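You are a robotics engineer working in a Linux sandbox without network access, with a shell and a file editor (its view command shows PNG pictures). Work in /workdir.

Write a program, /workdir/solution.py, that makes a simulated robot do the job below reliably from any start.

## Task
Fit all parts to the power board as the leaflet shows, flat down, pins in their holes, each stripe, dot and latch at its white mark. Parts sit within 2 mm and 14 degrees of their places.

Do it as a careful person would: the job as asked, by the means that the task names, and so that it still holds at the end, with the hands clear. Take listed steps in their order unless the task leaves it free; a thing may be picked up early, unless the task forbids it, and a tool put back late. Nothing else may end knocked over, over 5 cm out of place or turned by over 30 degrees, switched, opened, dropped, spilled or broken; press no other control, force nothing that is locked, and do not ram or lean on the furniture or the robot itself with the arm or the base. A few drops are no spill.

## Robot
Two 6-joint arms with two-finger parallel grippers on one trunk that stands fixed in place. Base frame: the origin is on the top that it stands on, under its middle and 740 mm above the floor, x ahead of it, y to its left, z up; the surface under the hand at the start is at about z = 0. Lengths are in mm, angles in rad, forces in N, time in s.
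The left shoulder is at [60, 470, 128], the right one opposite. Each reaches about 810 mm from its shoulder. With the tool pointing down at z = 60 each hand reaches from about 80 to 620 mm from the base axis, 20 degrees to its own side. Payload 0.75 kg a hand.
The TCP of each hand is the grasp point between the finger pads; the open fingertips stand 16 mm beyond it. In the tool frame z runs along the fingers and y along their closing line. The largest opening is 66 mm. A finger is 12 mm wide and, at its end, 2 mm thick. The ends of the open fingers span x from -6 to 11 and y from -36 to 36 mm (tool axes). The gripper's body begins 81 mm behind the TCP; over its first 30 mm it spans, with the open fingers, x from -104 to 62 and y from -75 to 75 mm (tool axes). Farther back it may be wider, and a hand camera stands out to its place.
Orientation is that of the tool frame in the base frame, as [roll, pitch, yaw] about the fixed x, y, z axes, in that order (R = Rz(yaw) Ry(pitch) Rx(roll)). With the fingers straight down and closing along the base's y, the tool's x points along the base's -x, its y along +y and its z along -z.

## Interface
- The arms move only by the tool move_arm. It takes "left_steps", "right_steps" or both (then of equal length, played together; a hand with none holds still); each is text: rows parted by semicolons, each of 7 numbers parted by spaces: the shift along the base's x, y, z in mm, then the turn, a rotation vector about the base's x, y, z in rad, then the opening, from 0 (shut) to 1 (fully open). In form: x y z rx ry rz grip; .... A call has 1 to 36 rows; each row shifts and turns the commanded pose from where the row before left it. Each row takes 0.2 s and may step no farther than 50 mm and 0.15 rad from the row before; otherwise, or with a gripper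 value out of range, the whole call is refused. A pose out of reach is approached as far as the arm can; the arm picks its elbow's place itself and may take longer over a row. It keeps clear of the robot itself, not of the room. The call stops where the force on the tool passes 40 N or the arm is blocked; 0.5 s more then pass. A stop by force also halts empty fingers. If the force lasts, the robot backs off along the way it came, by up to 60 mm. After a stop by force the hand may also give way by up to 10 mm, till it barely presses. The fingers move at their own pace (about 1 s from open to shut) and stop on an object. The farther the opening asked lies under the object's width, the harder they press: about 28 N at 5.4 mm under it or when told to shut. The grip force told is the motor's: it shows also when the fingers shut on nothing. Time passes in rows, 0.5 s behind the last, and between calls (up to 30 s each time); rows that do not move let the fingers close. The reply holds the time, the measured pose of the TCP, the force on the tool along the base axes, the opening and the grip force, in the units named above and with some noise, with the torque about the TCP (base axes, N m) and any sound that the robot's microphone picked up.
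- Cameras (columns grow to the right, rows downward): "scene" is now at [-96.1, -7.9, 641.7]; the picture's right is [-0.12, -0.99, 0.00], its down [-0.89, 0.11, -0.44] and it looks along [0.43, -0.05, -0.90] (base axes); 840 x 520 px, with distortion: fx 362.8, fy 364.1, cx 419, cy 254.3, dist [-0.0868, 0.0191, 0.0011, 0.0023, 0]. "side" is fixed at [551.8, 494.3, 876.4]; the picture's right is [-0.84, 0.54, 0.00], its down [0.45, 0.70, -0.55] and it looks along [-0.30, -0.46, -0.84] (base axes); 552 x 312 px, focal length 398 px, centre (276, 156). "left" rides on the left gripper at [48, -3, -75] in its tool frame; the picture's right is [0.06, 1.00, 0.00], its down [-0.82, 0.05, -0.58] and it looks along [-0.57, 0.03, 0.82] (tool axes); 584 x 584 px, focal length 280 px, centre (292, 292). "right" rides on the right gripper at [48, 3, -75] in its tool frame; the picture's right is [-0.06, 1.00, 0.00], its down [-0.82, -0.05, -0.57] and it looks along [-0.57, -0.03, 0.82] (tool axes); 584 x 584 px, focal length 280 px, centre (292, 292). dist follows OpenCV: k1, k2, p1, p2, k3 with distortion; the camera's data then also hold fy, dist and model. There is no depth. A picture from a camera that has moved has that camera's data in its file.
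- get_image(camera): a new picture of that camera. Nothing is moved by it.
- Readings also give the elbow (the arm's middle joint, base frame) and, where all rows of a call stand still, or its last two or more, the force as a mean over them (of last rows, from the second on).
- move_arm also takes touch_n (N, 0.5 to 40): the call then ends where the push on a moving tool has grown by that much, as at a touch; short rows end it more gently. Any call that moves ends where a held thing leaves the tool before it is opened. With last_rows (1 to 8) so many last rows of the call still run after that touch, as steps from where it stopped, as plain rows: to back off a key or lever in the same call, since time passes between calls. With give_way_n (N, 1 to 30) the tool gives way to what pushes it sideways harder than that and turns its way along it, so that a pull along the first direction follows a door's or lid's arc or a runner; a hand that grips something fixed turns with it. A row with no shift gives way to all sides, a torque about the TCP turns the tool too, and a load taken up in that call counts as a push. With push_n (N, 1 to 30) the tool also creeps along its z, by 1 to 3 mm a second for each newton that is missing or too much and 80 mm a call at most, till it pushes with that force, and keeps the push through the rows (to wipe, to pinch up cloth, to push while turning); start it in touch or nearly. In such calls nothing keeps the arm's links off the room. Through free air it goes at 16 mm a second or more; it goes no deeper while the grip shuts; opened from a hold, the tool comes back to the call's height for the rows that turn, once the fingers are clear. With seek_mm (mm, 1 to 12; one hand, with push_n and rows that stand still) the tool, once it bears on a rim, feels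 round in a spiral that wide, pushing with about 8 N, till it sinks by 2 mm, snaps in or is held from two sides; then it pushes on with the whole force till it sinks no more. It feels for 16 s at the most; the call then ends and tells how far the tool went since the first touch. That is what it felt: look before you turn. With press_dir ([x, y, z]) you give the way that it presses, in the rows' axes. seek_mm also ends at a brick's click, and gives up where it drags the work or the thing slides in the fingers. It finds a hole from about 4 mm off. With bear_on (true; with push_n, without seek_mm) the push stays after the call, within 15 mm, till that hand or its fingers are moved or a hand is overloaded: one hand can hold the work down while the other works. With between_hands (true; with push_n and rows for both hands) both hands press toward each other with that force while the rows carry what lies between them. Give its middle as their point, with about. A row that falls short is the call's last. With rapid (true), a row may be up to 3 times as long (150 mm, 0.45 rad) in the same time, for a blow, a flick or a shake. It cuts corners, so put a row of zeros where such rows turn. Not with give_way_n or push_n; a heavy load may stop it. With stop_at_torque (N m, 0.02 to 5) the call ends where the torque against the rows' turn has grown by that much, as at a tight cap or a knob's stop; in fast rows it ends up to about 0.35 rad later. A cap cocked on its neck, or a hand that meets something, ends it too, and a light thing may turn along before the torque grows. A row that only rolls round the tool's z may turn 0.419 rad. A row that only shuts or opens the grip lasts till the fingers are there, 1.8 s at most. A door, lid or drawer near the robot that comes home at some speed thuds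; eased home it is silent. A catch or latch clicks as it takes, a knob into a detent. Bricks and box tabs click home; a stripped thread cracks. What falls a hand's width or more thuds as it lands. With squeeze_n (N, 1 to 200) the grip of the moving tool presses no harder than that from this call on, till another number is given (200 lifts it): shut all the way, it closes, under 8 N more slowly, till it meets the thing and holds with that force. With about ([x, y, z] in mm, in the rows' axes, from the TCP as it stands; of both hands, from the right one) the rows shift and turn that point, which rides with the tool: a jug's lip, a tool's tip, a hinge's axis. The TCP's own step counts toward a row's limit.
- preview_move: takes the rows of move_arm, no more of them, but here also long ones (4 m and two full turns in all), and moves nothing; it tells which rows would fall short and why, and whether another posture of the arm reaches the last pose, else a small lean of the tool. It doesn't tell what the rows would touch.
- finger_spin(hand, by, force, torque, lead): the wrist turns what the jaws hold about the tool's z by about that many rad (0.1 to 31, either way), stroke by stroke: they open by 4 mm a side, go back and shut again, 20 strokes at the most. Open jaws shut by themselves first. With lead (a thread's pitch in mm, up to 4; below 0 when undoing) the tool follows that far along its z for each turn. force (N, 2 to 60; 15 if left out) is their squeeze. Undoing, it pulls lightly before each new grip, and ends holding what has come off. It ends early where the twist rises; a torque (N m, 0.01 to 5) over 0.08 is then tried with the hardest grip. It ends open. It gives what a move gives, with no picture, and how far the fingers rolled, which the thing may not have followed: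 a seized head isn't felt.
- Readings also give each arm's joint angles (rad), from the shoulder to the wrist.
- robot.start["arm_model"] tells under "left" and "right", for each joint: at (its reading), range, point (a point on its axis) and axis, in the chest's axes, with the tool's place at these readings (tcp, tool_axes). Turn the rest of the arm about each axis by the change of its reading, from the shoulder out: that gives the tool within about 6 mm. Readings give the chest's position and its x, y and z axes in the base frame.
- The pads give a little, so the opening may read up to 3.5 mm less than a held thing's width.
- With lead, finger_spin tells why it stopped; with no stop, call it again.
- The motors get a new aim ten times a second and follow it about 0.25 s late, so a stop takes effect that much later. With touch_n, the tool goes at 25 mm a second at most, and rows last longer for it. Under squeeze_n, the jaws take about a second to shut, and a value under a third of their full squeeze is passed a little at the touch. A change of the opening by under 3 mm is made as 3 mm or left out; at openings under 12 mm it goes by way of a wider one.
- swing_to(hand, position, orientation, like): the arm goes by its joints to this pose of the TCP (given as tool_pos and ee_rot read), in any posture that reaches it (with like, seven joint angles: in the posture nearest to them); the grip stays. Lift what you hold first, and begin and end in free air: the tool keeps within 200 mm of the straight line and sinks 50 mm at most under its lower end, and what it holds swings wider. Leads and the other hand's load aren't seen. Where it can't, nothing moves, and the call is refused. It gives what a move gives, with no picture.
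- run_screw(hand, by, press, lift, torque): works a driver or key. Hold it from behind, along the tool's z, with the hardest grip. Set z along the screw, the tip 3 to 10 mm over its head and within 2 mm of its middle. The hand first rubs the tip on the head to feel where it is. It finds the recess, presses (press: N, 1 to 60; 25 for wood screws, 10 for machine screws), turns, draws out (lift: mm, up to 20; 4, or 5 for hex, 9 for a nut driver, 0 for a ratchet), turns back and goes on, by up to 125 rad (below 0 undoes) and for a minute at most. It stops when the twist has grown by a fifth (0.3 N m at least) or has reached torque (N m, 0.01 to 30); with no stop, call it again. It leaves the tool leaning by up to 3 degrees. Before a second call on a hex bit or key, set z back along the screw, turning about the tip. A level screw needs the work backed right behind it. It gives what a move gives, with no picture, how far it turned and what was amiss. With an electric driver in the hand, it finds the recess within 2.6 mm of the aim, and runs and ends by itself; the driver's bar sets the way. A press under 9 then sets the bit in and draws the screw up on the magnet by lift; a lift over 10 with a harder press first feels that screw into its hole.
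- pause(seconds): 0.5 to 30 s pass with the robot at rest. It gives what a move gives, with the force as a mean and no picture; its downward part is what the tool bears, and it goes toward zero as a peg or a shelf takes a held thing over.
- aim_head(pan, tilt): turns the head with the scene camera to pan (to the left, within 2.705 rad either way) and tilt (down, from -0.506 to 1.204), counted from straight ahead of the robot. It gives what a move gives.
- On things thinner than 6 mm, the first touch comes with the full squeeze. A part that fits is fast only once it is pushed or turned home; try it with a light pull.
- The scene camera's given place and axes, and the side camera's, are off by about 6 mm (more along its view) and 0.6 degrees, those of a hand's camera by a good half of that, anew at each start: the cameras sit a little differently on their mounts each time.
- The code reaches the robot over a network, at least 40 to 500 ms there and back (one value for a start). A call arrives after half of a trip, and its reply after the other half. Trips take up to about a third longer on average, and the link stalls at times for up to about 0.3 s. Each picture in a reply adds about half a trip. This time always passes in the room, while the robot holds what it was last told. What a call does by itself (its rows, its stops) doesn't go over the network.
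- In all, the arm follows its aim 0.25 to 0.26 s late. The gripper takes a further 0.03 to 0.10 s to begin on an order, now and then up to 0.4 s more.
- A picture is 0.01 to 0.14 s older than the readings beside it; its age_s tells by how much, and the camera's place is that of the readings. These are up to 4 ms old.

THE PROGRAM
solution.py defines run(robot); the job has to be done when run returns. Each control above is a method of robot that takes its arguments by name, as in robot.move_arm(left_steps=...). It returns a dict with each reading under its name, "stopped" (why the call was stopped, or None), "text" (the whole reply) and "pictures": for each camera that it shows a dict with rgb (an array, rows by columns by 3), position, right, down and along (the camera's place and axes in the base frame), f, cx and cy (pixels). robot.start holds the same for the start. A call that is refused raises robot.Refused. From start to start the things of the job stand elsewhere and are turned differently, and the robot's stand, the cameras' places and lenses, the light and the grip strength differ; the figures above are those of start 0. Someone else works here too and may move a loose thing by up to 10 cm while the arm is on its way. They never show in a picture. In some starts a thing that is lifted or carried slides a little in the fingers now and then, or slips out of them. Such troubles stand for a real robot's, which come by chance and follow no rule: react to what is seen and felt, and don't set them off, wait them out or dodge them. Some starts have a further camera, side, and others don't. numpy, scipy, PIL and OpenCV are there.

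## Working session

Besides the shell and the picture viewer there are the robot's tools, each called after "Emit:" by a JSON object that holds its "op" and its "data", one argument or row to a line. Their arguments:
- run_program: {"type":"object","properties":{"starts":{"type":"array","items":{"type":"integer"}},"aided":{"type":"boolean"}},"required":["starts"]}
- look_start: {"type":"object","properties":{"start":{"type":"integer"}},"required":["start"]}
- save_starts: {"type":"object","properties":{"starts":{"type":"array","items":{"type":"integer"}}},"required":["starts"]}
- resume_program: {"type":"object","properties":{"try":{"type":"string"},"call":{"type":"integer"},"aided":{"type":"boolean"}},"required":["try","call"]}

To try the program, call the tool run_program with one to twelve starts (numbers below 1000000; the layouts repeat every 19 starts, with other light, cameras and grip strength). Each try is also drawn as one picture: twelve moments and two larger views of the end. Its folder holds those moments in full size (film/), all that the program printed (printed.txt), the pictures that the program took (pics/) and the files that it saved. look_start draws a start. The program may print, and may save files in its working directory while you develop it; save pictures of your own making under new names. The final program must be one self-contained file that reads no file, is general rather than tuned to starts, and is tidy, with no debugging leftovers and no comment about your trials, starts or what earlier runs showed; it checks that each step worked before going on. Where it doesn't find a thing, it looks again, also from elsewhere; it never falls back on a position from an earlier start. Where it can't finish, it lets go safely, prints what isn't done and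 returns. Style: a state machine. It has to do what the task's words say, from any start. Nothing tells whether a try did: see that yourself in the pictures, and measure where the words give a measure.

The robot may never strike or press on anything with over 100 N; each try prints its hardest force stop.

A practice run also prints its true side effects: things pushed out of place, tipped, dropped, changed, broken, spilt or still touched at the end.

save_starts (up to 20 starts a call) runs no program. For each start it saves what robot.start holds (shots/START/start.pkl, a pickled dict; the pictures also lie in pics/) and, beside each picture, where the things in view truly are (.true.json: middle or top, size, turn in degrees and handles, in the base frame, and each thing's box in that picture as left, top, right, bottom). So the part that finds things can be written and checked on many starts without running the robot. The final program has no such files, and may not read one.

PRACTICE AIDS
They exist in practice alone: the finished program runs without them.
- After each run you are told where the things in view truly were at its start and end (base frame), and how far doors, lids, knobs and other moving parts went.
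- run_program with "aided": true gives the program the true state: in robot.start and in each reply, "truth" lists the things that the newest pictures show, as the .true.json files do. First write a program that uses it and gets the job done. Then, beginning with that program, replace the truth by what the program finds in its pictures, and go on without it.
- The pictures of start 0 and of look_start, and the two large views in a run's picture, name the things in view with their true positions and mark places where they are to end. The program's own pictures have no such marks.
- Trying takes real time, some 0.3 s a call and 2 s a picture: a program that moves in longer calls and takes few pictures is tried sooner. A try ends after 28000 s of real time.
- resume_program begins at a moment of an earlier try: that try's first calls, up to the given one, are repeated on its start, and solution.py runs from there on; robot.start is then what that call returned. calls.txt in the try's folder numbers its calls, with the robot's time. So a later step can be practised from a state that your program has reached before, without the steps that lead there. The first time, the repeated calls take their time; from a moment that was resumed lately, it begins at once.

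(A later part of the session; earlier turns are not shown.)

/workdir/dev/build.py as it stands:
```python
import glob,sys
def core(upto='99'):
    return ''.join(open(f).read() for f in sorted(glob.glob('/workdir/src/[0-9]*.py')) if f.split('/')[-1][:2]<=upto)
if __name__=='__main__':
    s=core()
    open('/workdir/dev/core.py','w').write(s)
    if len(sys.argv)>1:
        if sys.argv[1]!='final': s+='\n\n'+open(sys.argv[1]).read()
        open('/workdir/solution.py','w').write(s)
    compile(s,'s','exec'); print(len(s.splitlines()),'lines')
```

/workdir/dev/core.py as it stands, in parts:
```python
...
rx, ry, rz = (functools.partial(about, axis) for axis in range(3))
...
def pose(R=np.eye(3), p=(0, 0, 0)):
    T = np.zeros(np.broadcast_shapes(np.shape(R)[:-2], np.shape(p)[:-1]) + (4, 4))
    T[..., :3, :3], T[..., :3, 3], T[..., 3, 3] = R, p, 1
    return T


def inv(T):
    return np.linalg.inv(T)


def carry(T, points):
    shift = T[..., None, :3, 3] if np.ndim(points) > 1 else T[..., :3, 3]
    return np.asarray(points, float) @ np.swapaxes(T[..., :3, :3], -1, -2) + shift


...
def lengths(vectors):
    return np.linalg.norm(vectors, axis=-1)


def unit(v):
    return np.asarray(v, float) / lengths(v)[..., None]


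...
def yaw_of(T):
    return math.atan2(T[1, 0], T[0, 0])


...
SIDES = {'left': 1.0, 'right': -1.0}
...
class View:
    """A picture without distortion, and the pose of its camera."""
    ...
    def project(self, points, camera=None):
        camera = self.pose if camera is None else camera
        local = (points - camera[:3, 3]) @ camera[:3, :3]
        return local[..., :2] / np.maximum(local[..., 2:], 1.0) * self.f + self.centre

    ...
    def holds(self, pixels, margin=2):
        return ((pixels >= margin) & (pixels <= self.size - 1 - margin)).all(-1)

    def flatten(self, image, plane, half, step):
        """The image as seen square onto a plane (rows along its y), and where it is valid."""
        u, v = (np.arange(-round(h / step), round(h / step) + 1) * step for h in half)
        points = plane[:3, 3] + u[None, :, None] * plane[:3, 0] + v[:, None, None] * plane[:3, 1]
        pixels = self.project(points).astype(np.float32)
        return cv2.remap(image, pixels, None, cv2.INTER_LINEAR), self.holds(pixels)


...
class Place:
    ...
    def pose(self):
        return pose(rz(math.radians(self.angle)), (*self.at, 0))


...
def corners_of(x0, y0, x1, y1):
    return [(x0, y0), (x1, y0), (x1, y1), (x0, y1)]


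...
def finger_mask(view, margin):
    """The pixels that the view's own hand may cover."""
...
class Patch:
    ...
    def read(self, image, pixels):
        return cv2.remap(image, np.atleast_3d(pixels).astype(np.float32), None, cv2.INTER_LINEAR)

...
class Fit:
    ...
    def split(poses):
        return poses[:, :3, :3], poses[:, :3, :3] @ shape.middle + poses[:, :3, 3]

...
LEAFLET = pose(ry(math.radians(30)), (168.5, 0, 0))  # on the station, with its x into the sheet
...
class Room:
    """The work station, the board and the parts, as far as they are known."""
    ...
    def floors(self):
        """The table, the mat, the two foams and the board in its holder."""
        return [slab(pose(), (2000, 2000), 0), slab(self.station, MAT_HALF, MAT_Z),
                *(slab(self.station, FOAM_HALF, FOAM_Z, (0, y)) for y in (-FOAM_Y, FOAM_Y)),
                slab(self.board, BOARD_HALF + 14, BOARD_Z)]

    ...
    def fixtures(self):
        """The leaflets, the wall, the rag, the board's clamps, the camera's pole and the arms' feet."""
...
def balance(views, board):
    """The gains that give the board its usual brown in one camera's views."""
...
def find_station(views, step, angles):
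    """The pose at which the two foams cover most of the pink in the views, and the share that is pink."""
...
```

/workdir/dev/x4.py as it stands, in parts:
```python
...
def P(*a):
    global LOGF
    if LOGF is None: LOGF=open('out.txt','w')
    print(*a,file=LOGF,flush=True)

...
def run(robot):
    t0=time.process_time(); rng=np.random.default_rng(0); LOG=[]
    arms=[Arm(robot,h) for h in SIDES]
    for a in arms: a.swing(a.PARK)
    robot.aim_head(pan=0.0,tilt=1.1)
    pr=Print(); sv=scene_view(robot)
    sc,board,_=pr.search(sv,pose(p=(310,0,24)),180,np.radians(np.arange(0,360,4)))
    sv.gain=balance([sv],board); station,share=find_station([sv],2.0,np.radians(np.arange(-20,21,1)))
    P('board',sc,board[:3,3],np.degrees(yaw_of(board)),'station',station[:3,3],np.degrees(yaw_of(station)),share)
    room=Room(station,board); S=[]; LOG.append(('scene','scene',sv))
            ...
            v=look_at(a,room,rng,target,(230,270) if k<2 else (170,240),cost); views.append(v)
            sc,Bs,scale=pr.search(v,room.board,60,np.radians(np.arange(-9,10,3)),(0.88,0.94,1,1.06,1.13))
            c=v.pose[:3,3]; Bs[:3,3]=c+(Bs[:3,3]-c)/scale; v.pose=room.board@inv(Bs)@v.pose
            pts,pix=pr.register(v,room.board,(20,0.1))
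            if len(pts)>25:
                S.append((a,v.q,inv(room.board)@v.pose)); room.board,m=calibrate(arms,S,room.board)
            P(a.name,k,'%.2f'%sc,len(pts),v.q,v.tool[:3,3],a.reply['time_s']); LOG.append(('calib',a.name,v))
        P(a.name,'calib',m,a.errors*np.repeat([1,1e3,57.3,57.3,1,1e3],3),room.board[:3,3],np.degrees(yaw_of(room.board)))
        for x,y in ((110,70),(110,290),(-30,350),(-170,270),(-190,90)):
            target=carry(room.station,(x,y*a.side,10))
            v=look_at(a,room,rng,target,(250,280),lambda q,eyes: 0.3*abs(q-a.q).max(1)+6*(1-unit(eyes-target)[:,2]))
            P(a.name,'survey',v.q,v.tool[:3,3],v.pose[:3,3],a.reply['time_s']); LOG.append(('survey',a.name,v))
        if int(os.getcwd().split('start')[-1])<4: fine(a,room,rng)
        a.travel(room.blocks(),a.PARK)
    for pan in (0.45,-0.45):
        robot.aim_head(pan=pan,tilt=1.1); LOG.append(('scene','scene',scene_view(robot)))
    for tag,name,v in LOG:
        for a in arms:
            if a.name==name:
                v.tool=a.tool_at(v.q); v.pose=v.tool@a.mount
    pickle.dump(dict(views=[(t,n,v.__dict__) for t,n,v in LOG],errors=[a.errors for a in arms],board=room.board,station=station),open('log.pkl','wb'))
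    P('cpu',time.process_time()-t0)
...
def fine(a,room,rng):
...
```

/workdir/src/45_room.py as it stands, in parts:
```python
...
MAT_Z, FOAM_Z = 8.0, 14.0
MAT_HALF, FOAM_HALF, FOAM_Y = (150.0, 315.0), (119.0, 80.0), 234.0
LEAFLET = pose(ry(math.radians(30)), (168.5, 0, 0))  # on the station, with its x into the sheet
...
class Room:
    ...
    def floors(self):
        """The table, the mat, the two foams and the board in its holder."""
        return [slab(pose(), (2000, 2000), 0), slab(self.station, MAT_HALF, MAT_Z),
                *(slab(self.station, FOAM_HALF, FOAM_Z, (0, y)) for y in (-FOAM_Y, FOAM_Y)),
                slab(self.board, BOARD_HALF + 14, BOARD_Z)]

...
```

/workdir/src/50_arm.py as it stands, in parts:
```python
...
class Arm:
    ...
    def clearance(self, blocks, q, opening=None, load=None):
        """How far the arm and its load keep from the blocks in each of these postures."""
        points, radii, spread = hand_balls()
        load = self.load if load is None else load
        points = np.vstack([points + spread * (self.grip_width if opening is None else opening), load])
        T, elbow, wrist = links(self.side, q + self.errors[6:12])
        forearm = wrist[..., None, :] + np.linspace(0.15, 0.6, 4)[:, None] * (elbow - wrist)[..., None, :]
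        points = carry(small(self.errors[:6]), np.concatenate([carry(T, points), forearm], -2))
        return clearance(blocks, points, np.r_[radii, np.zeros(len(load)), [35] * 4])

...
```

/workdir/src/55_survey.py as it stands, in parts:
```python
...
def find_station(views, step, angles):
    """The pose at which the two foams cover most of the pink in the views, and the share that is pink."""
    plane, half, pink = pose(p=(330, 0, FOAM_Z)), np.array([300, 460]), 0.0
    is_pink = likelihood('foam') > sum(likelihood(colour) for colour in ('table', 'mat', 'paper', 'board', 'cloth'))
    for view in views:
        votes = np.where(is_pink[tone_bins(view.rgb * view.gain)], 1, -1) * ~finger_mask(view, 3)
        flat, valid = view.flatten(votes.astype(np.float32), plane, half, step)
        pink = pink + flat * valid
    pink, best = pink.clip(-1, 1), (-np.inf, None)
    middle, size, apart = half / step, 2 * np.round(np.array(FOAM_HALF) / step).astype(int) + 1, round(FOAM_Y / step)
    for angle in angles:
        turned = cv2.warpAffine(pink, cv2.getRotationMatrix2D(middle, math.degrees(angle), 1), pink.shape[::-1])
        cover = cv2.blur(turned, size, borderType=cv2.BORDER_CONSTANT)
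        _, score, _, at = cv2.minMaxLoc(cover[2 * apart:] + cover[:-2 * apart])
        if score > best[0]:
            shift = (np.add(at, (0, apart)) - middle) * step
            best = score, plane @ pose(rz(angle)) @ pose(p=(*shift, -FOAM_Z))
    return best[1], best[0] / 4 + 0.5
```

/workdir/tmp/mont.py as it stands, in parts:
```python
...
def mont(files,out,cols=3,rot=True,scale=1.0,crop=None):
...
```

```bash
cd /workdir; grep -v fine runs/011_start0/out.txt | cut -c1-170; tail -n 2 runs/011_start0/calls.txt | cut -c1-400; grep cpu runs/011_start1/out.txt; cat runs/011_start*/out.txt | grep fine | python3 -c "
import sys,numpy as np,re,ast
np.set_printoptions(precision=2,suppress=True,linewidth=190)
D={0:[],1:[],2:[]};R={0:[],1:[],2:[]}
for l in sys.stdin:
    m=re.match(r'fine (\w+) (\d) (\d+) (\[.*?\]) (\[.*\])',l); D[int(m[2])].append(np.array(ast.literal_eval(m[4])).reshape(-1,3)); R[int(m[2])].append(ast.literal_eval(m[5]))
for k in D:
    A=np.array(D[k]); print(k,len(A)); print(' mean',A.mean(0).ravel()); print(' rms ',np.sqrt((A**2).mean(0)).ravel()); print(' final xy',np.sort(np.hypot(A[:,-1,0],A[:,-1,1])), np.sqrt(np.mean(np.square(R[k]),0)))
"
```

```text
board 0.9139844179153442 [294.38  17.47  24.  ] -87.99999999999999 station [288.  16.   0.] 0.0 0.8831738233566284
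left 0 0.87 98 [ 0.97  0.25  1.45  0.1   1.49 -0.56] [280.11 111.63 167.68] 9.8
left 1 0.89 91 [ 0.67 -0.05  1.91  0.6   1.13 -0.39] [284.28 157.87 178.31] 12.7
left 2 0.82 87 [ 1.07  0.13  1.92 -0.46  0.54 -1.43] [325.78  79.15 119.92] 18.0
left 3 0.74 68 [ 1.09  0.64  1.05 -0.19  1.29 -2.23] [349.48  -4.28 104.29] 20.9
left 4 0.76 89 [ 0.89  0.26  1.66  0.47  0.92 -2.53] [301.71  50.89 123.63] 23.4
left 5 0.81 81 [ 0.78  0.53  1.14  0.22  1.46 -2.15] [384.63  82.44 132.36] 25.9
left 6 0.75 86 [ 1.08  0.27  1.51 -0.06  0.91 -2.21] [311.68  19.7  162.27] 28.4
left calib [0.63 0.55 0.26 0.58 0.95 0.62 0.58] [-0.   -0.    0.5  -2.8   4.9  -0.    0.   -0.2   0.    0.65  0.61  0.4   2.52  2.27 -0.68  2.19 -1.7  -0.12] [307.    8.4
left survey [ 0.92  0.18  1.55 -0.24  1.08 -2.48] [379.74 120.59 181.69] [397.93 117.02 270.78] 30.4
left survey [ 0.75 -0.05  1.8  -0.44  1.23 -2.06] [386.82 274.91 194.17] [402.98 272.03 283.68] 32.5
left survey [ 0.72 -0.43  2.18 -0.27  1.38 -2.01] [262.25 360.89 177.21] [295.99 364.97 261.63] 34.4
left survey [ 1.18 -0.51  2.16 -0.02  1.57 -1.73] [132.26 298.9  195.08] [183.87 305.39 269.75] 36.5
left survey [ 1.23 -0.15  1.88  0.17  1.24 -2.26] [145.34 135.89 194.34] [201.55 138.14 265.87] 39.0
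right 0 0.83 88 [ 0.83  0.19  1.57  0.32  1.35 -0.64] [ 296.37 -118.74  165.18] 182.4
right 1 0.91 103 [ 1.21  0.5   0.97 -0.08  1.73 -0.2 ] [247.87 -35.86 198.37] 184.6
right 2 0.86 99 [ 1.15  0.14  1.7  -0.07  0.93  0.53] [260.33 -60.58 147.19] 187.6
right 3 0.83 95 [0.98 0.66 0.87 0.16 1.63 1.49] [330.2  -23.33 142.79] 191.3
right 4 0.93 104 [1.15 0.28 1.58 0.1  0.75 2.37] [263.21  11.14 139.46] 194.2
right 5 0.87 99 [0.91 0.21 1.84 0.82 0.64 1.86] [288.2  -33.59 122.6 ] 196.3
right 6 0.78 80 [ 1.12 -0.03  2.1   0.33  0.55  1.21] [207.01 -87.61 112.64] 199.8
right calib [0.62 0.55 0.26 0.58 0.95 0.62 0.58 0.78 0.73 0.63 0.91 0.72 0.92 0.95] [ 0.24  0.08 -0.16 -1.72  3.29  0.86  0.04 -0.44  0.35 -1.33  1.81 -1.24  3.25  0.49 -
right survey [0.71 0.47 1.12 0.34 1.45 2.09] [400.67 -97.05 175.53] [407.33 -71.27 267.07] 203.2
right survey [0.47 0.16 1.48 0.08 1.44 2.08] [ 420.24 -273.91  192.37] [ 425.24 -227.89  275.71] 205.5
right survey [ 0.25 -0.52  2.23  0.27  1.28  1.66] [ 265.25 -368.07  183.36] [ 256.35 -339.9   274.01] 207.6
193 207.9 s get_image
194 209.8 s move_arm
cpu 7.764995441999999
0 20
 mean [-0.12 -0.28 -0.95 -0.23 -0.39 -0.46  0.21 -0.15 -0.25 -0.41  0.21 -1.72 -0.19 -0.07 -0.46 -0.24 -0.17 -0.42]
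 rms  [0.8  1.45 1.98 0.64 0.81 1.32 1.01 0.68 1.67 0.69 0.87 1.96 0.72 0.82 1.14 0.93 0.64 1.33]
 final xy [0.1  0.21 0.41 0.43 0.51 0.54 0.6  0.75 0.76 0.96 0.98 1.02 1.06 1.09 1.12 1.22 1.33 1.68 1.85 2.65] [4.61 3.49 3.  ]
1 20
 mean [-0.21  0.32 -1.46 -0.02  0.05 -0.5  -0.1  -0.02 -0.03 -0.38  0.07 -2.11 -0.22 -0.07 -0.7  -0.03 -0.11 -0.58]
 rms  [0.92 1.38 2.42 0.47 0.75 1.65 0.69 0.5  0.84 0.76 0.5  2.99 0.56 0.45 1.32 0.72 0.41 1.7 ]
 final xy [0.25 0.29 0.32 0.37 0.38 0.4  0.43 0.46 0.53 0.61 0.62 0.71 0.84 0.88 0.93 0.97 1.06 1.2  1.26 1.91] [8.22 7.99 5.68]
2 20
 mean [ 0.07 -0.39 -1.35 -0.17 -0.23 -0.56 -0.17  0.   -0.9  -0.25  0.07 -1.79 -0.28  0.08 -1.03 -0.17 -0.14 -0.61]
 rms  [0.67 1.13 2.17 0.51 0.69 1.79 0.54 0.51 1.58 0.82 0.51 2.19 0.74 0.49 1.4  0.86 0.69 1.31]
 final xy [0.03 0.09 0.17 0.26 0.31 0.4  0.57 0.65 0.88 0.94 0.97 0.98 1.1  1.13 1.2  1.49 1.69 1.69 1.8  2.17] [10.11  7.54  6.06]
```

```bash
cd /workdir; grep -v settle runs/009_start1/out.txt | tail -n 18 | cut -c1-330; cat runs/011_start1/out.txt | grep fine | grep ' 1 [0-9]' | cut -c1-190
```

```text
   after [-1.08 -0.57  0.11] [ 9.37 -7.27  5.14] 34 board [ 0.27  0.11 -0.06] F [2.3, 1.0, 12.0] 150.8 None [] lag [-6.   17.63  3.49 -0.72 -6.7   5.79]
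   rest [-1.07 -0.56  0.1 ] [ 9.05 -6.92  5.19] 34 board [ 0.31  0.07 -0.03] F [0.7, 1.2, 11.8] 152.0 None [] lag [-5.99 17.45  3.88 -0.71 -7.37  5.87]
   up [ 2.1   2.55 15.16] [ 33.21 -37.65  -9.14] 40 board [-0.    0.22 -0.06] F [-1.4, 2.1, -4.8] 154.1 None [] lag [ -4.61  15.45 -44.89  -0.13  82.5   -6.86]
hover (0, 0) {'push_n': 3} [-0.32 -0.58  7.24] [ 0.77 -2.01 -1.06] 40 board [ 0.11 -0.26 -0.36] F [0.4, -2.4, 3.5] 159.4 None [] lag [-1.11  7.06 -3.38 -0.26  4.67  2.94]
   after [-0.53 -0.62  4.26] [ 0.34 -0.98 -2.18] 37 board [ 0.1  -0.33 -0.03] F [1.5, -2.2, 3.0] 161.2 None [] lag [-0.81 10.34  1.13 -0.26 -4.19  2.43]
   rest [-0.3  -0.39  3.75] [ 1.09 -2.35 -2.19] 38 board [ 0.15 -0.37 -0.1 ] F [1.7, -1.1, 3.4] 162.4 None [] lag [-0.78 10.91  1.7  -0.17 -4.09  2.35]
   up [ 5.08  4.07 18.07] [ 31.49 -41.28  -5.08] 39 board [ 0.23 -0.23  0.12] F [-2.5, 2.3, -4.4] 164.4 None [] lag [ -0.67  10.84 -46.46   1.28  94.53  -0.43]
hover (2.5, 0) {'push_n': 3} [3.15 1.21 8.7 ] [ 2.34 -3.65 -2.62] 39 board [-0.26 -0.15 -0.05] F [1.1, -1.2, 2.2] 169.8 None [] lag [ 0.55 -1.76  8.05 -1.77  0.07  3.01]
   after [2.91 1.15 5.86] [ 1.96 -3.15 -3.45] 39 board [-0.1  -0.07  0.04] F [1.5, -2.8, 4.5] 171.5 None [] lag [ 0.47  1.84 12.36 -1.96 -8.72  2.23]
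   rest [3.14 1.37 5.34] [ 2.68 -4.08 -3.52] 39 board [-0.47 -0.21  0.19] F [-0.2, -1.1, 3.3] 172.8 None [] lag [ 1.23  1.9  13.83 -1.7  -8.97  2.99]
   up [ 8.04  4.91 21.9 ] [ 31.31 -43.46  -6.87] 39 board [-0.21 -0.24  0.28] F [-1.3, 2.2, -4.6] 174.8 None [] lag [  0.84   2.26 -43.26  -1.6   96.62  -0.56]
hover (2.5, 0) {'touch_n': 4} [ 2.84 -0.62  8.01] [ 1.08 -5.84  1.52] 39 board [-0.03  0.19 -0.24] F [0.9, -1.3, 3.5] 180.3 None [] lag [-0.44  2.16  0.55 -3.43  4.66  6.33]
   touched [ 1.57 -1.32  4.48] [-1.12 -0.95  0.71] 38 board [ 0.13  0.35 -0.5 ] F [-2.0, 3.1, 1.8] 183.2 stopped in row 8 (left hand): the force on the tool changed by as much as was asked; the commanded pose now lies on the row's line, as far along as the tool got [] lag [-0.97  7.74  4.11 -2.44 -9.18  4.44]
   rest [ 1.49 -1.3   4.54] [-0.63 -0.55  1.07] 39 board [ 0.2   0.38 -0.52] F [-1.5, 0.9, 0.2] 184.4 None [] lag [-1.24  7.76  3.79 -1.83 -9.02  4.31]
   up [ 4.06  0.52 26.35] [ 21.84 -31.94   0.52] 40 board [ 0.1   0.09 -0.3 ] F [-1.4, 0.7, -5.3] 186.4 None [] lag [ -0.89   4.76 -65.64  -1.76 100.94   4.38]
hover (0, 0) {'push_n': 8, 'seek_mm': 2} [0.99 2.06 5.84] [-1.15 -6.02 -2.45] 39 board [-0.11  0.41 -0.23] F [2.7, -3.2, 2.7] 191.8 None [] lag [ 1.39 -2.11 14.79 -5.84 -4.57  5.11]
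   after [ 0.03  0.22 -0.09] [ -2.46  11.83 -22.15] 33 board [-0.07  0.16  0.11] F [-1.1, 1.6, 10.7] 210.1 None [] lag [ -4.55   0.09  32.32   4.49 -40.   -23.49]
   rest [ 0.02  0.21 -0.1 ] [ -2.53  11.87 -22.16] 33 board [-0.08  0.18  0.1 ] F [-0.5, 2.5, 10.6] 211.4 None [] lag [ -4.54   0.08  32.34   4.45 -40.03 -23.5 ]
fine left 1 543 [-1.34, 2.68, -3.79, -0.23, 1.2, -5.01, 1.4, -0.72, -0.57, 1.93, -0.75, -0.32, -0.23, -0.43, -3.2, -1.01, 0.33, -1.18] [19.0, 15.0, 2.0]
fine left 1 564 [1.02, 0.62, 5.43, 0.33, 0.05, -2.48, -0.05, 0.24, 0.79, -0.15, 0.04, 0.1, -0.07, -0.1, 0.33, 0.92, -0.11, 3.38] [-12.0, -8.0, -6.0]
fine left 1 523 [-0.87, -2.24, -3.12, 0.09, -1.6, 0.87, 0.79, 1.18, -0.3, -0.01, 1.08, -1.92, -0.23, 0.92, -0.51, -0.61, -1.03, -1.57] [7.0, 7.0, -1.0]
fine left 1 530 [0.17, 1.48, -0.23, -0.11, 0.59, -0.64, 0.55, -0.02, -0.14, -0.77, 0.04, -2.95, -1.14, 0.05, -2.24, -0.51, -0.14, 0.63] [13.0, 8.0, -1.0]
fine right 1 522 [-1.42, 1.62, -0.45, 0.34, -0.26, -0.77, -0.43, -0.44, 0.88, -0.73, -0.68, -3.39, -0.81, -0.61, -0.49, -0.79, 0.28, -0.8] [-5.0, 12.0, -6.0]
fine right 1 449 [0.19, 1.49, -1.71, 0.6, 0.01, 1.3, -0.11, -0.42, -0.1, -0.66, 0.18, -4.11, -0.42, 0.14, -0.32, 0.17, -0.59, -1.49] [-6.0, 6.0, 3.0]
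fine right 1 467 [0.96, -1.65, -1.07, 0.24, -0.78, 0.2, -0.48, -0.27, 0.3, -0.81, 0.26, -4.06, -0.88, -0.48, -0.3, 0.23, -0.18, -0.87] [-6.0, 9.0, -10.0]
fine right 1 526 [0.33, -0.54, -1.61, -0.12, -0.33, -0.66, 0.13, -0.29, 0.38, -0.13, 0.66, -0.96, -0.55, 0.75, -2.22, -0.41, 0.47, -0.48] [-8.0, -0.0, 7.0]
```

```bash
cd /workdir
python3 - <<'E'
s=open('/workdir/src/50_arm.py').read()
s=s.replace("np.linspace(0.15, 0.6, 4)[:, None]","np.array([[0.15], [0.3], [0.45], [0.6], [1.0]])").replace("[35] * 4])","35, 35, 35, 35, 52])")
open('/workdir/src/50_arm.py','w').write(s)
E
cd dev; export PYTHONPATH=.:$PYTHONPATH; python3 build.py; cat >> data.py <<'E'
def mkview(d):
    v=View.__new__(View); v.__dict__.update(d); return v
def loadlog(run):
    D=pickle.load(open(f'/workdir/runs/{run}/log.pkl','rb')); V=[]
    for t,n,d in D['views']:
        v=mkview(d); v.tag=t; v.name=n; V.append(v)
    D['views']=V; return D
E
python3 - <<'E'
from data import *
D=loadlog('011_start1'); V=[v for v in D['views'] if v.tag=='survey']
mont([v.rgb[:,:,::-1] for v in V],'../tmp/a.png',5,scale=0.62)
E
```

```text
1320 lines
```

View /workdir/tmp/a.png

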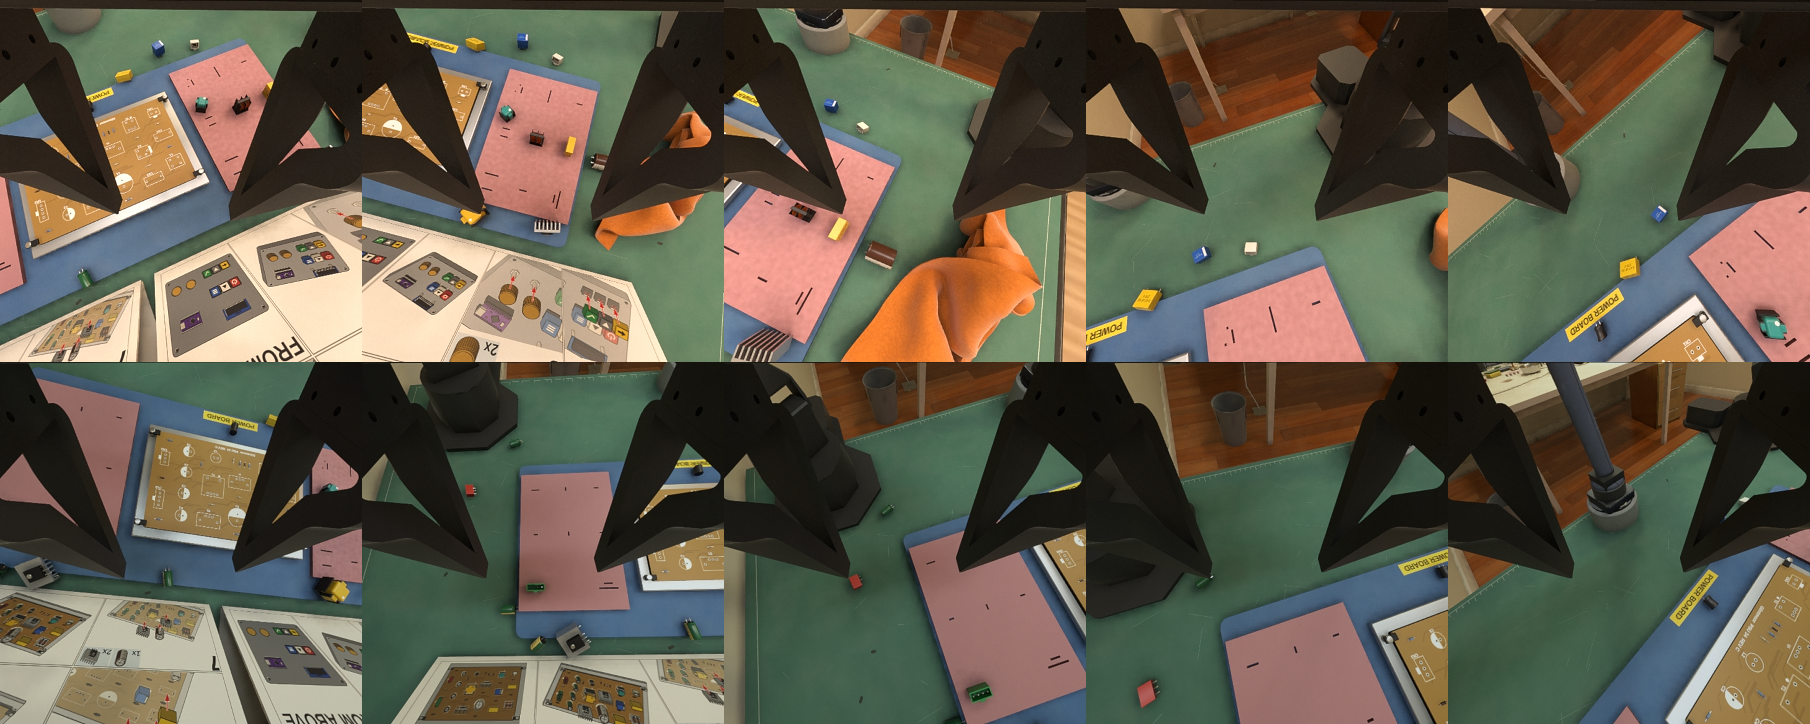

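```bash
cd /workdir/dev; export PYTHONPATH=.:$PYTHONPATH; cat > ../tmp/s1.py <<'E'
from data import *
D=loadlog(sys.argv[1]); V=[v for v in D['views'] if v.name!='scene']
for h in SIDES:
    g=balance([v for v in V if v.name==h and v.tag=='calib'],D['board'])
    for v in V:
        if v.name==h: v.gain=g
t=time.time(); st,share=find_station(V,1.0,np.radians(np.arange(-2,2.1,.25))); print(st[:3,3],np.degrees(yaw_of(st)),share,time.time()-t,D['board'][:3,3],np.degrees(yaw_of(D['board'])))
z=float(sys.argv[2]); plane=st@pose(p=(-50,0,z)); half=(300,560); step=0.7; F=[]
for v in V:
    im=np.dstack([v.rgb*v.gain,~finger_mask(v,3)]).astype(np.float32)
    f,ok=v.flatten(im,plane,half,step); ok&=f[...,3]>.99; f[~ok]=np.nan; F.append(f[...,:3])
M=np.nan_to_num(np.nanmedian(F,0)).clip(0,255).astype(np.uint8)[...,::-1].copy()
def px(p): return np.round((carry(inv(plane),p)[...,:2]+half)/step).astype(np.int32)
room=Room(st,D['board'])
for b in room.floors()[1:]+room.fixtures()[1:]:
    if b.round: cv2.circle(M,px(b.pose[:3,3]),int(b.half[0]/step),(0,255,255))
    else: cv2.polylines(M,[px(carry(b.pose,np.c_[corners_of(*-b.half[:2],*b.half[:2]),[0]*4]))],True,(0,255,255))
cv2.polylines(M,[px(carry(st@LEAFLET,[(0,-500,z/.866),(0,500,z/.866)]))],False,(255,0,255))
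cv2.imwrite('../tmp/a.png',M.transpose(1,0,2)[::-1,::-1])
E
python3 ../tmp/s1.py 011_start1 8 2>&1 | grep -v -i warn
```

```text
  M=np.nan_to_num(np.nanmedian(F,0)).clip(0,255).astype(np.uint8)[...,::-1].copy()
[357.17 -38.88   0.  ] 0.25 0.9644358456134796 1.5773506164550781 [361.23 -38.65  24.  ] -89.68814453413945
```

View /workdir/tmp/a.png

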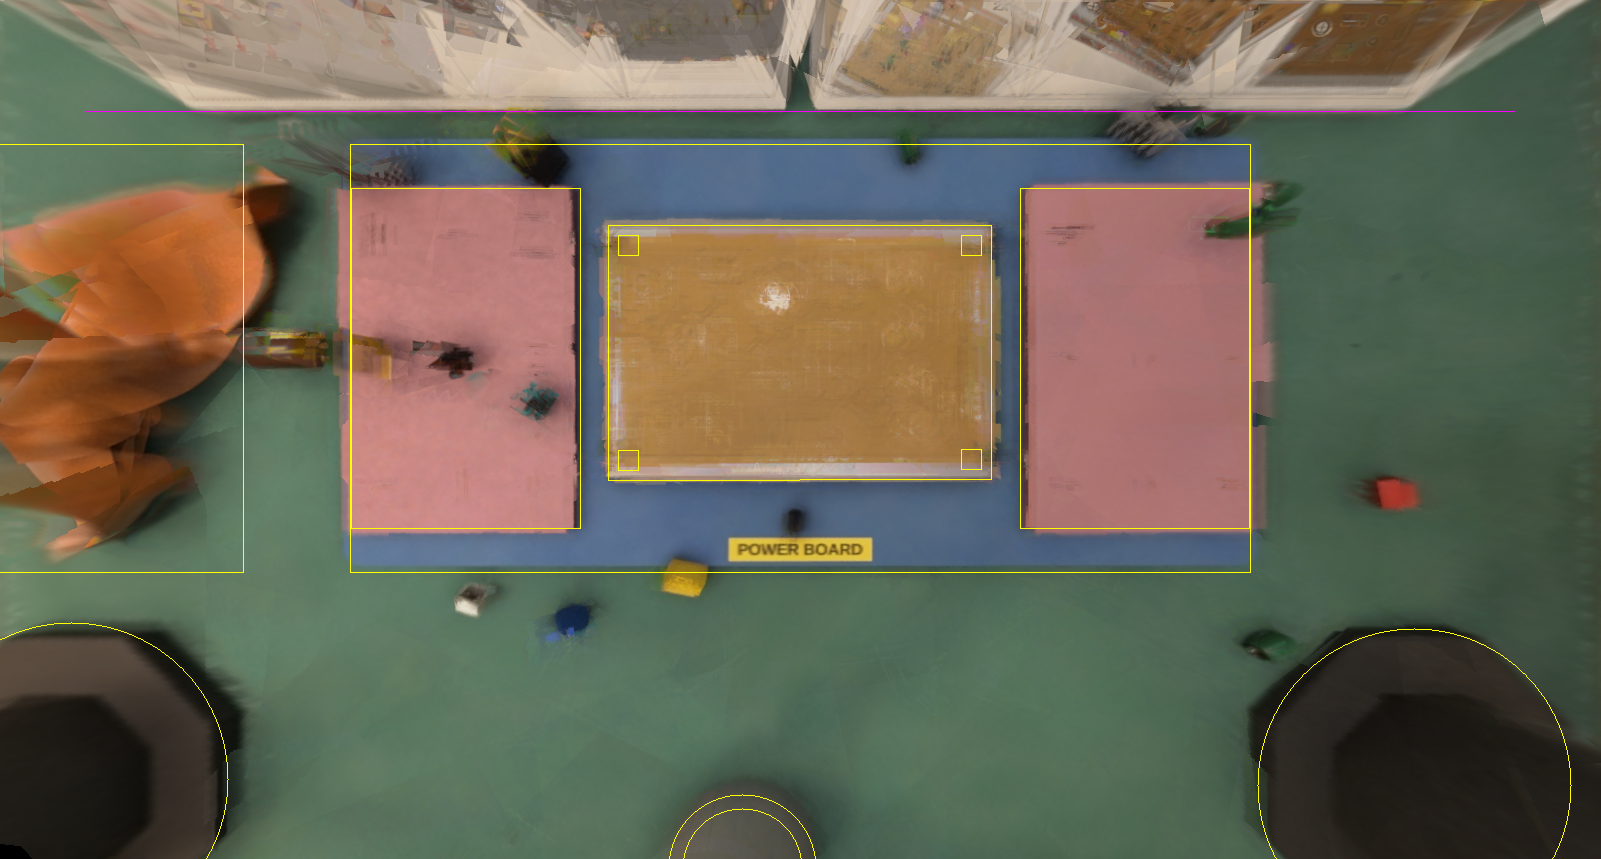

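```bash
cd /workdir/dev; export PYTHONPATH=.:$PYTHONPATH; cat > ../tmp/s2.py <<'E'
from data import *
D=loadlog(sys.argv[1]); V=[v for v in D['views'] if v.name!='scene']
st=D['board']@pose(rz(np.pi/2),(0,0,-24))
def edge(name,axis,at,along,z):
    out=[]
    for v in V:
        t=np.arange(-9,9,.25); a=np.linspace(*along,40); P=np.zeros((40,len(t),3)); P[...,axis]=at+t; P[...,1-axis]=a[:,None]; P[...,2]=z
        u=v.project(carry(st,P)).astype(np.float32); ok=v.holds(u).all(1)&(cv2.remap(finger_mask(v,3).astype(np.uint8),u,None,0).max(1)==0)
        if ok.sum()<10: continue
        pr=np.median(np.log(cv2.remap(v.rgb,u,None,1)[ok]+10.),0); c=np.c_[pr[:,0]-pr[:,1],pr[:,2]-pr[:,1]]; g=lengths(c[4:]-c[:-4]); k=g.argmax()
        eye=carry(inv(st),v.pose[:3,3]); out.append(((eye[axis]-at)/(eye[2]-z),at+t[k+2]))
    out=np.array(sorted(out)); print(name,' '.join('%.1f:%.1f'%tuple(o) for o in out))
for s in (1,-1):
    edge('foam far',0,114,(170*s,300*s),14); edge('foam near',0,-124,(170*s,300*s),14); edge('foam in',1,154*s,(-100,100),14); edge('foam out',1,314*s,(-100,100),14)
    edge('mat side',1,320*s,(-145,-128),8)
edge('mat far',0,150,(-120,120),8); edge('mat near',0,-150,(-300,300),8); edge('leaflet foot',0,170,(-300,300),0)
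E
python3 ../tmp/s2.py 011_start1 2>&1 | grep -v -i warn
```

```text
foam far -1.0:114.0 -0.8:113.5 -0.7:119.2 -0.7:114.0 -0.5:120.5 -0.5:114.0 -0.4:116.2 -0.0:114.5 0.1:114.2
foam near -0.0:-124.0 -0.0:-123.8 0.1:-123.8 0.4:-123.8 0.4:-124.0 0.5:-124.2 0.6:-124.0 0.9:-124.0 1.0:-124.0 1.2:-124.8
foam in -1.7:150.0 -1.6:148.0 -1.5:148.8 -1.4:148.8 -1.1:149.0 -0.9:152.0 -0.6:152.8 -0.5:153.0 -0.4:153.5 -0.3:153.5 -0.2:153.8 0.1:153.8 0.4:154.0
foam out -2.7:318.2 -2.4:317.8 -2.3:318.2 -2.2:320.0 -1.5:316.8 -1.2:315.8 -0.2:316.2 -0.2:315.5 0.2:316.2
mat side -2.6:322.8 -2.3:319.5 -0.9:319.5 -0.2:320.5 -0.2:319.8 0.1:320.5
foam far -1.0:114.5 -0.9:114.8 -0.8:113.8 -0.7:114.8 -0.6:113.5 -0.1:114.0
foam near -0.1:-124.0 0.1:-124.2 0.3:-124.0 0.4:-124.2 0.6:-124.5 0.8:-124.5 1.0:-124.0 1.0:-124.8 1.0:-124.0 1.1:-124.5
foam in -0.6:-154.2 -0.4:-154.2 -0.1:-154.5 -0.0:-154.5 0.2:-153.2 0.3:-153.5 0.4:-152.5 0.5:-152.5 0.8:-150.5 0.9:-151.0 0.9:-150.5 0.9:-149.8 1.1:-149.8 1.5:-147.2 1.5:-148.0 1.6:-147.0
foam out -0.0:-316.2 0.2:-316.5 0.2:-315.8 1.5:-317.2 1.7:-316.5 2.4:-318.8 2.4:-318.5 2.6:-316.2
mat side -0.0:-320.0 0.2:-319.8 0.2:-319.8 1.7:-320.2 2.3:-319.2 2.4:-319.5 2.5:-322.8
mat far -1.5:150.0 -1.1:149.8 -1.1:151.5 -1.0:150.2 -1.0:151.0 -0.8:150.2 -0.8:150.0 -0.7:149.8 -0.7:149.2 -0.5:150.0 -0.4:149.8 -0.4:150.2 -0.2:150.5 -0.1:150.5 -0.1:150.5
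mat near 0.0:-150.5 0.1:-150.2 0.1:-150.2 0.1:-150.2 0.1:-145.2 0.2:-150.0 0.3:-145.8 0.3:-150.0 0.5:-146.8 0.5:-150.0 0.7:-150.0 0.7:-149.8 0.9:-149.5 0.9:-149.8 1.0:-150.2 1.1:-150.2 1.1:-149.5 1.1:-149.8 1.1:-150.8 1.2:-149.5 1.3:-150.2
leaflet foot -1.5:176.2 -1.2:175.0 -1.1:175.0 -1.0:176.0 -1.0:174.2 -1.0:175.2 -0.9:173.0 -0.8:174.2 -0.8:174.0 -0.6:174.5 -0.4:174.5 -0.3:173.2 -0.2:173.0 -0.2:172.5 -0.1:172.2
```

```bash
cd /workdir; python3 - <<'E'
s=open('src/45_room.py').read()
s=s.replace("MAT_HALF, FOAM_HALF, FOAM_Y = (150.0, 315.0), (119.0, 80.0), 234.0","MAT_HALF, FOAM_HALF, FOAM_X, FOAM_Y = (150.0, 320.0), (119.0, 81.0), -5.0, 235.0")
s=s.replace("FOAM_Z, (0, y)) for y","FOAM_Z, (FOAM_X, y)) for y")
open('src/45_room.py','w').write(s)
s=open('src/55_survey.py').read()
s=s.replace("shift = (np.add(at, (0, apart)) - middle) * step","shift = (np.add(at, (0, apart)) - middle) * step - (FOAM_X, 0)")
open('src/55_survey.py','w').write(s)
s=open('dev/x4.py').read()
s=s.replace("        if int(os.getcwd().split('start')[-1])<4: fine(a,room,rng)\n","")
s=s.replace("rng=np.random.default_rng(0); LOG","rng=np.random.default_rng(int(os.getcwd().split('start')[-1])); LOG")
s=s.replace("((110,70),(110,290),(-30,350),(-170,270),(-190,90))","((120,70),(120,270),(60,370),(-90,350),(-190,240),(-190,70))")
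s=s.replace("0.3*abs(q-a.q).max(1)+6*(1-unit(eyes-target)[:,2])","0.15*abs(q-a.q).max(1)+8*(1-unit(eyes-target)[:,2])")
open('dev/x4.py','w').write(s)
E
cd dev; export PYTHONPATH=.:$PYTHONPATH; python3 build.py x4.py
```

```text
1415 lines
```

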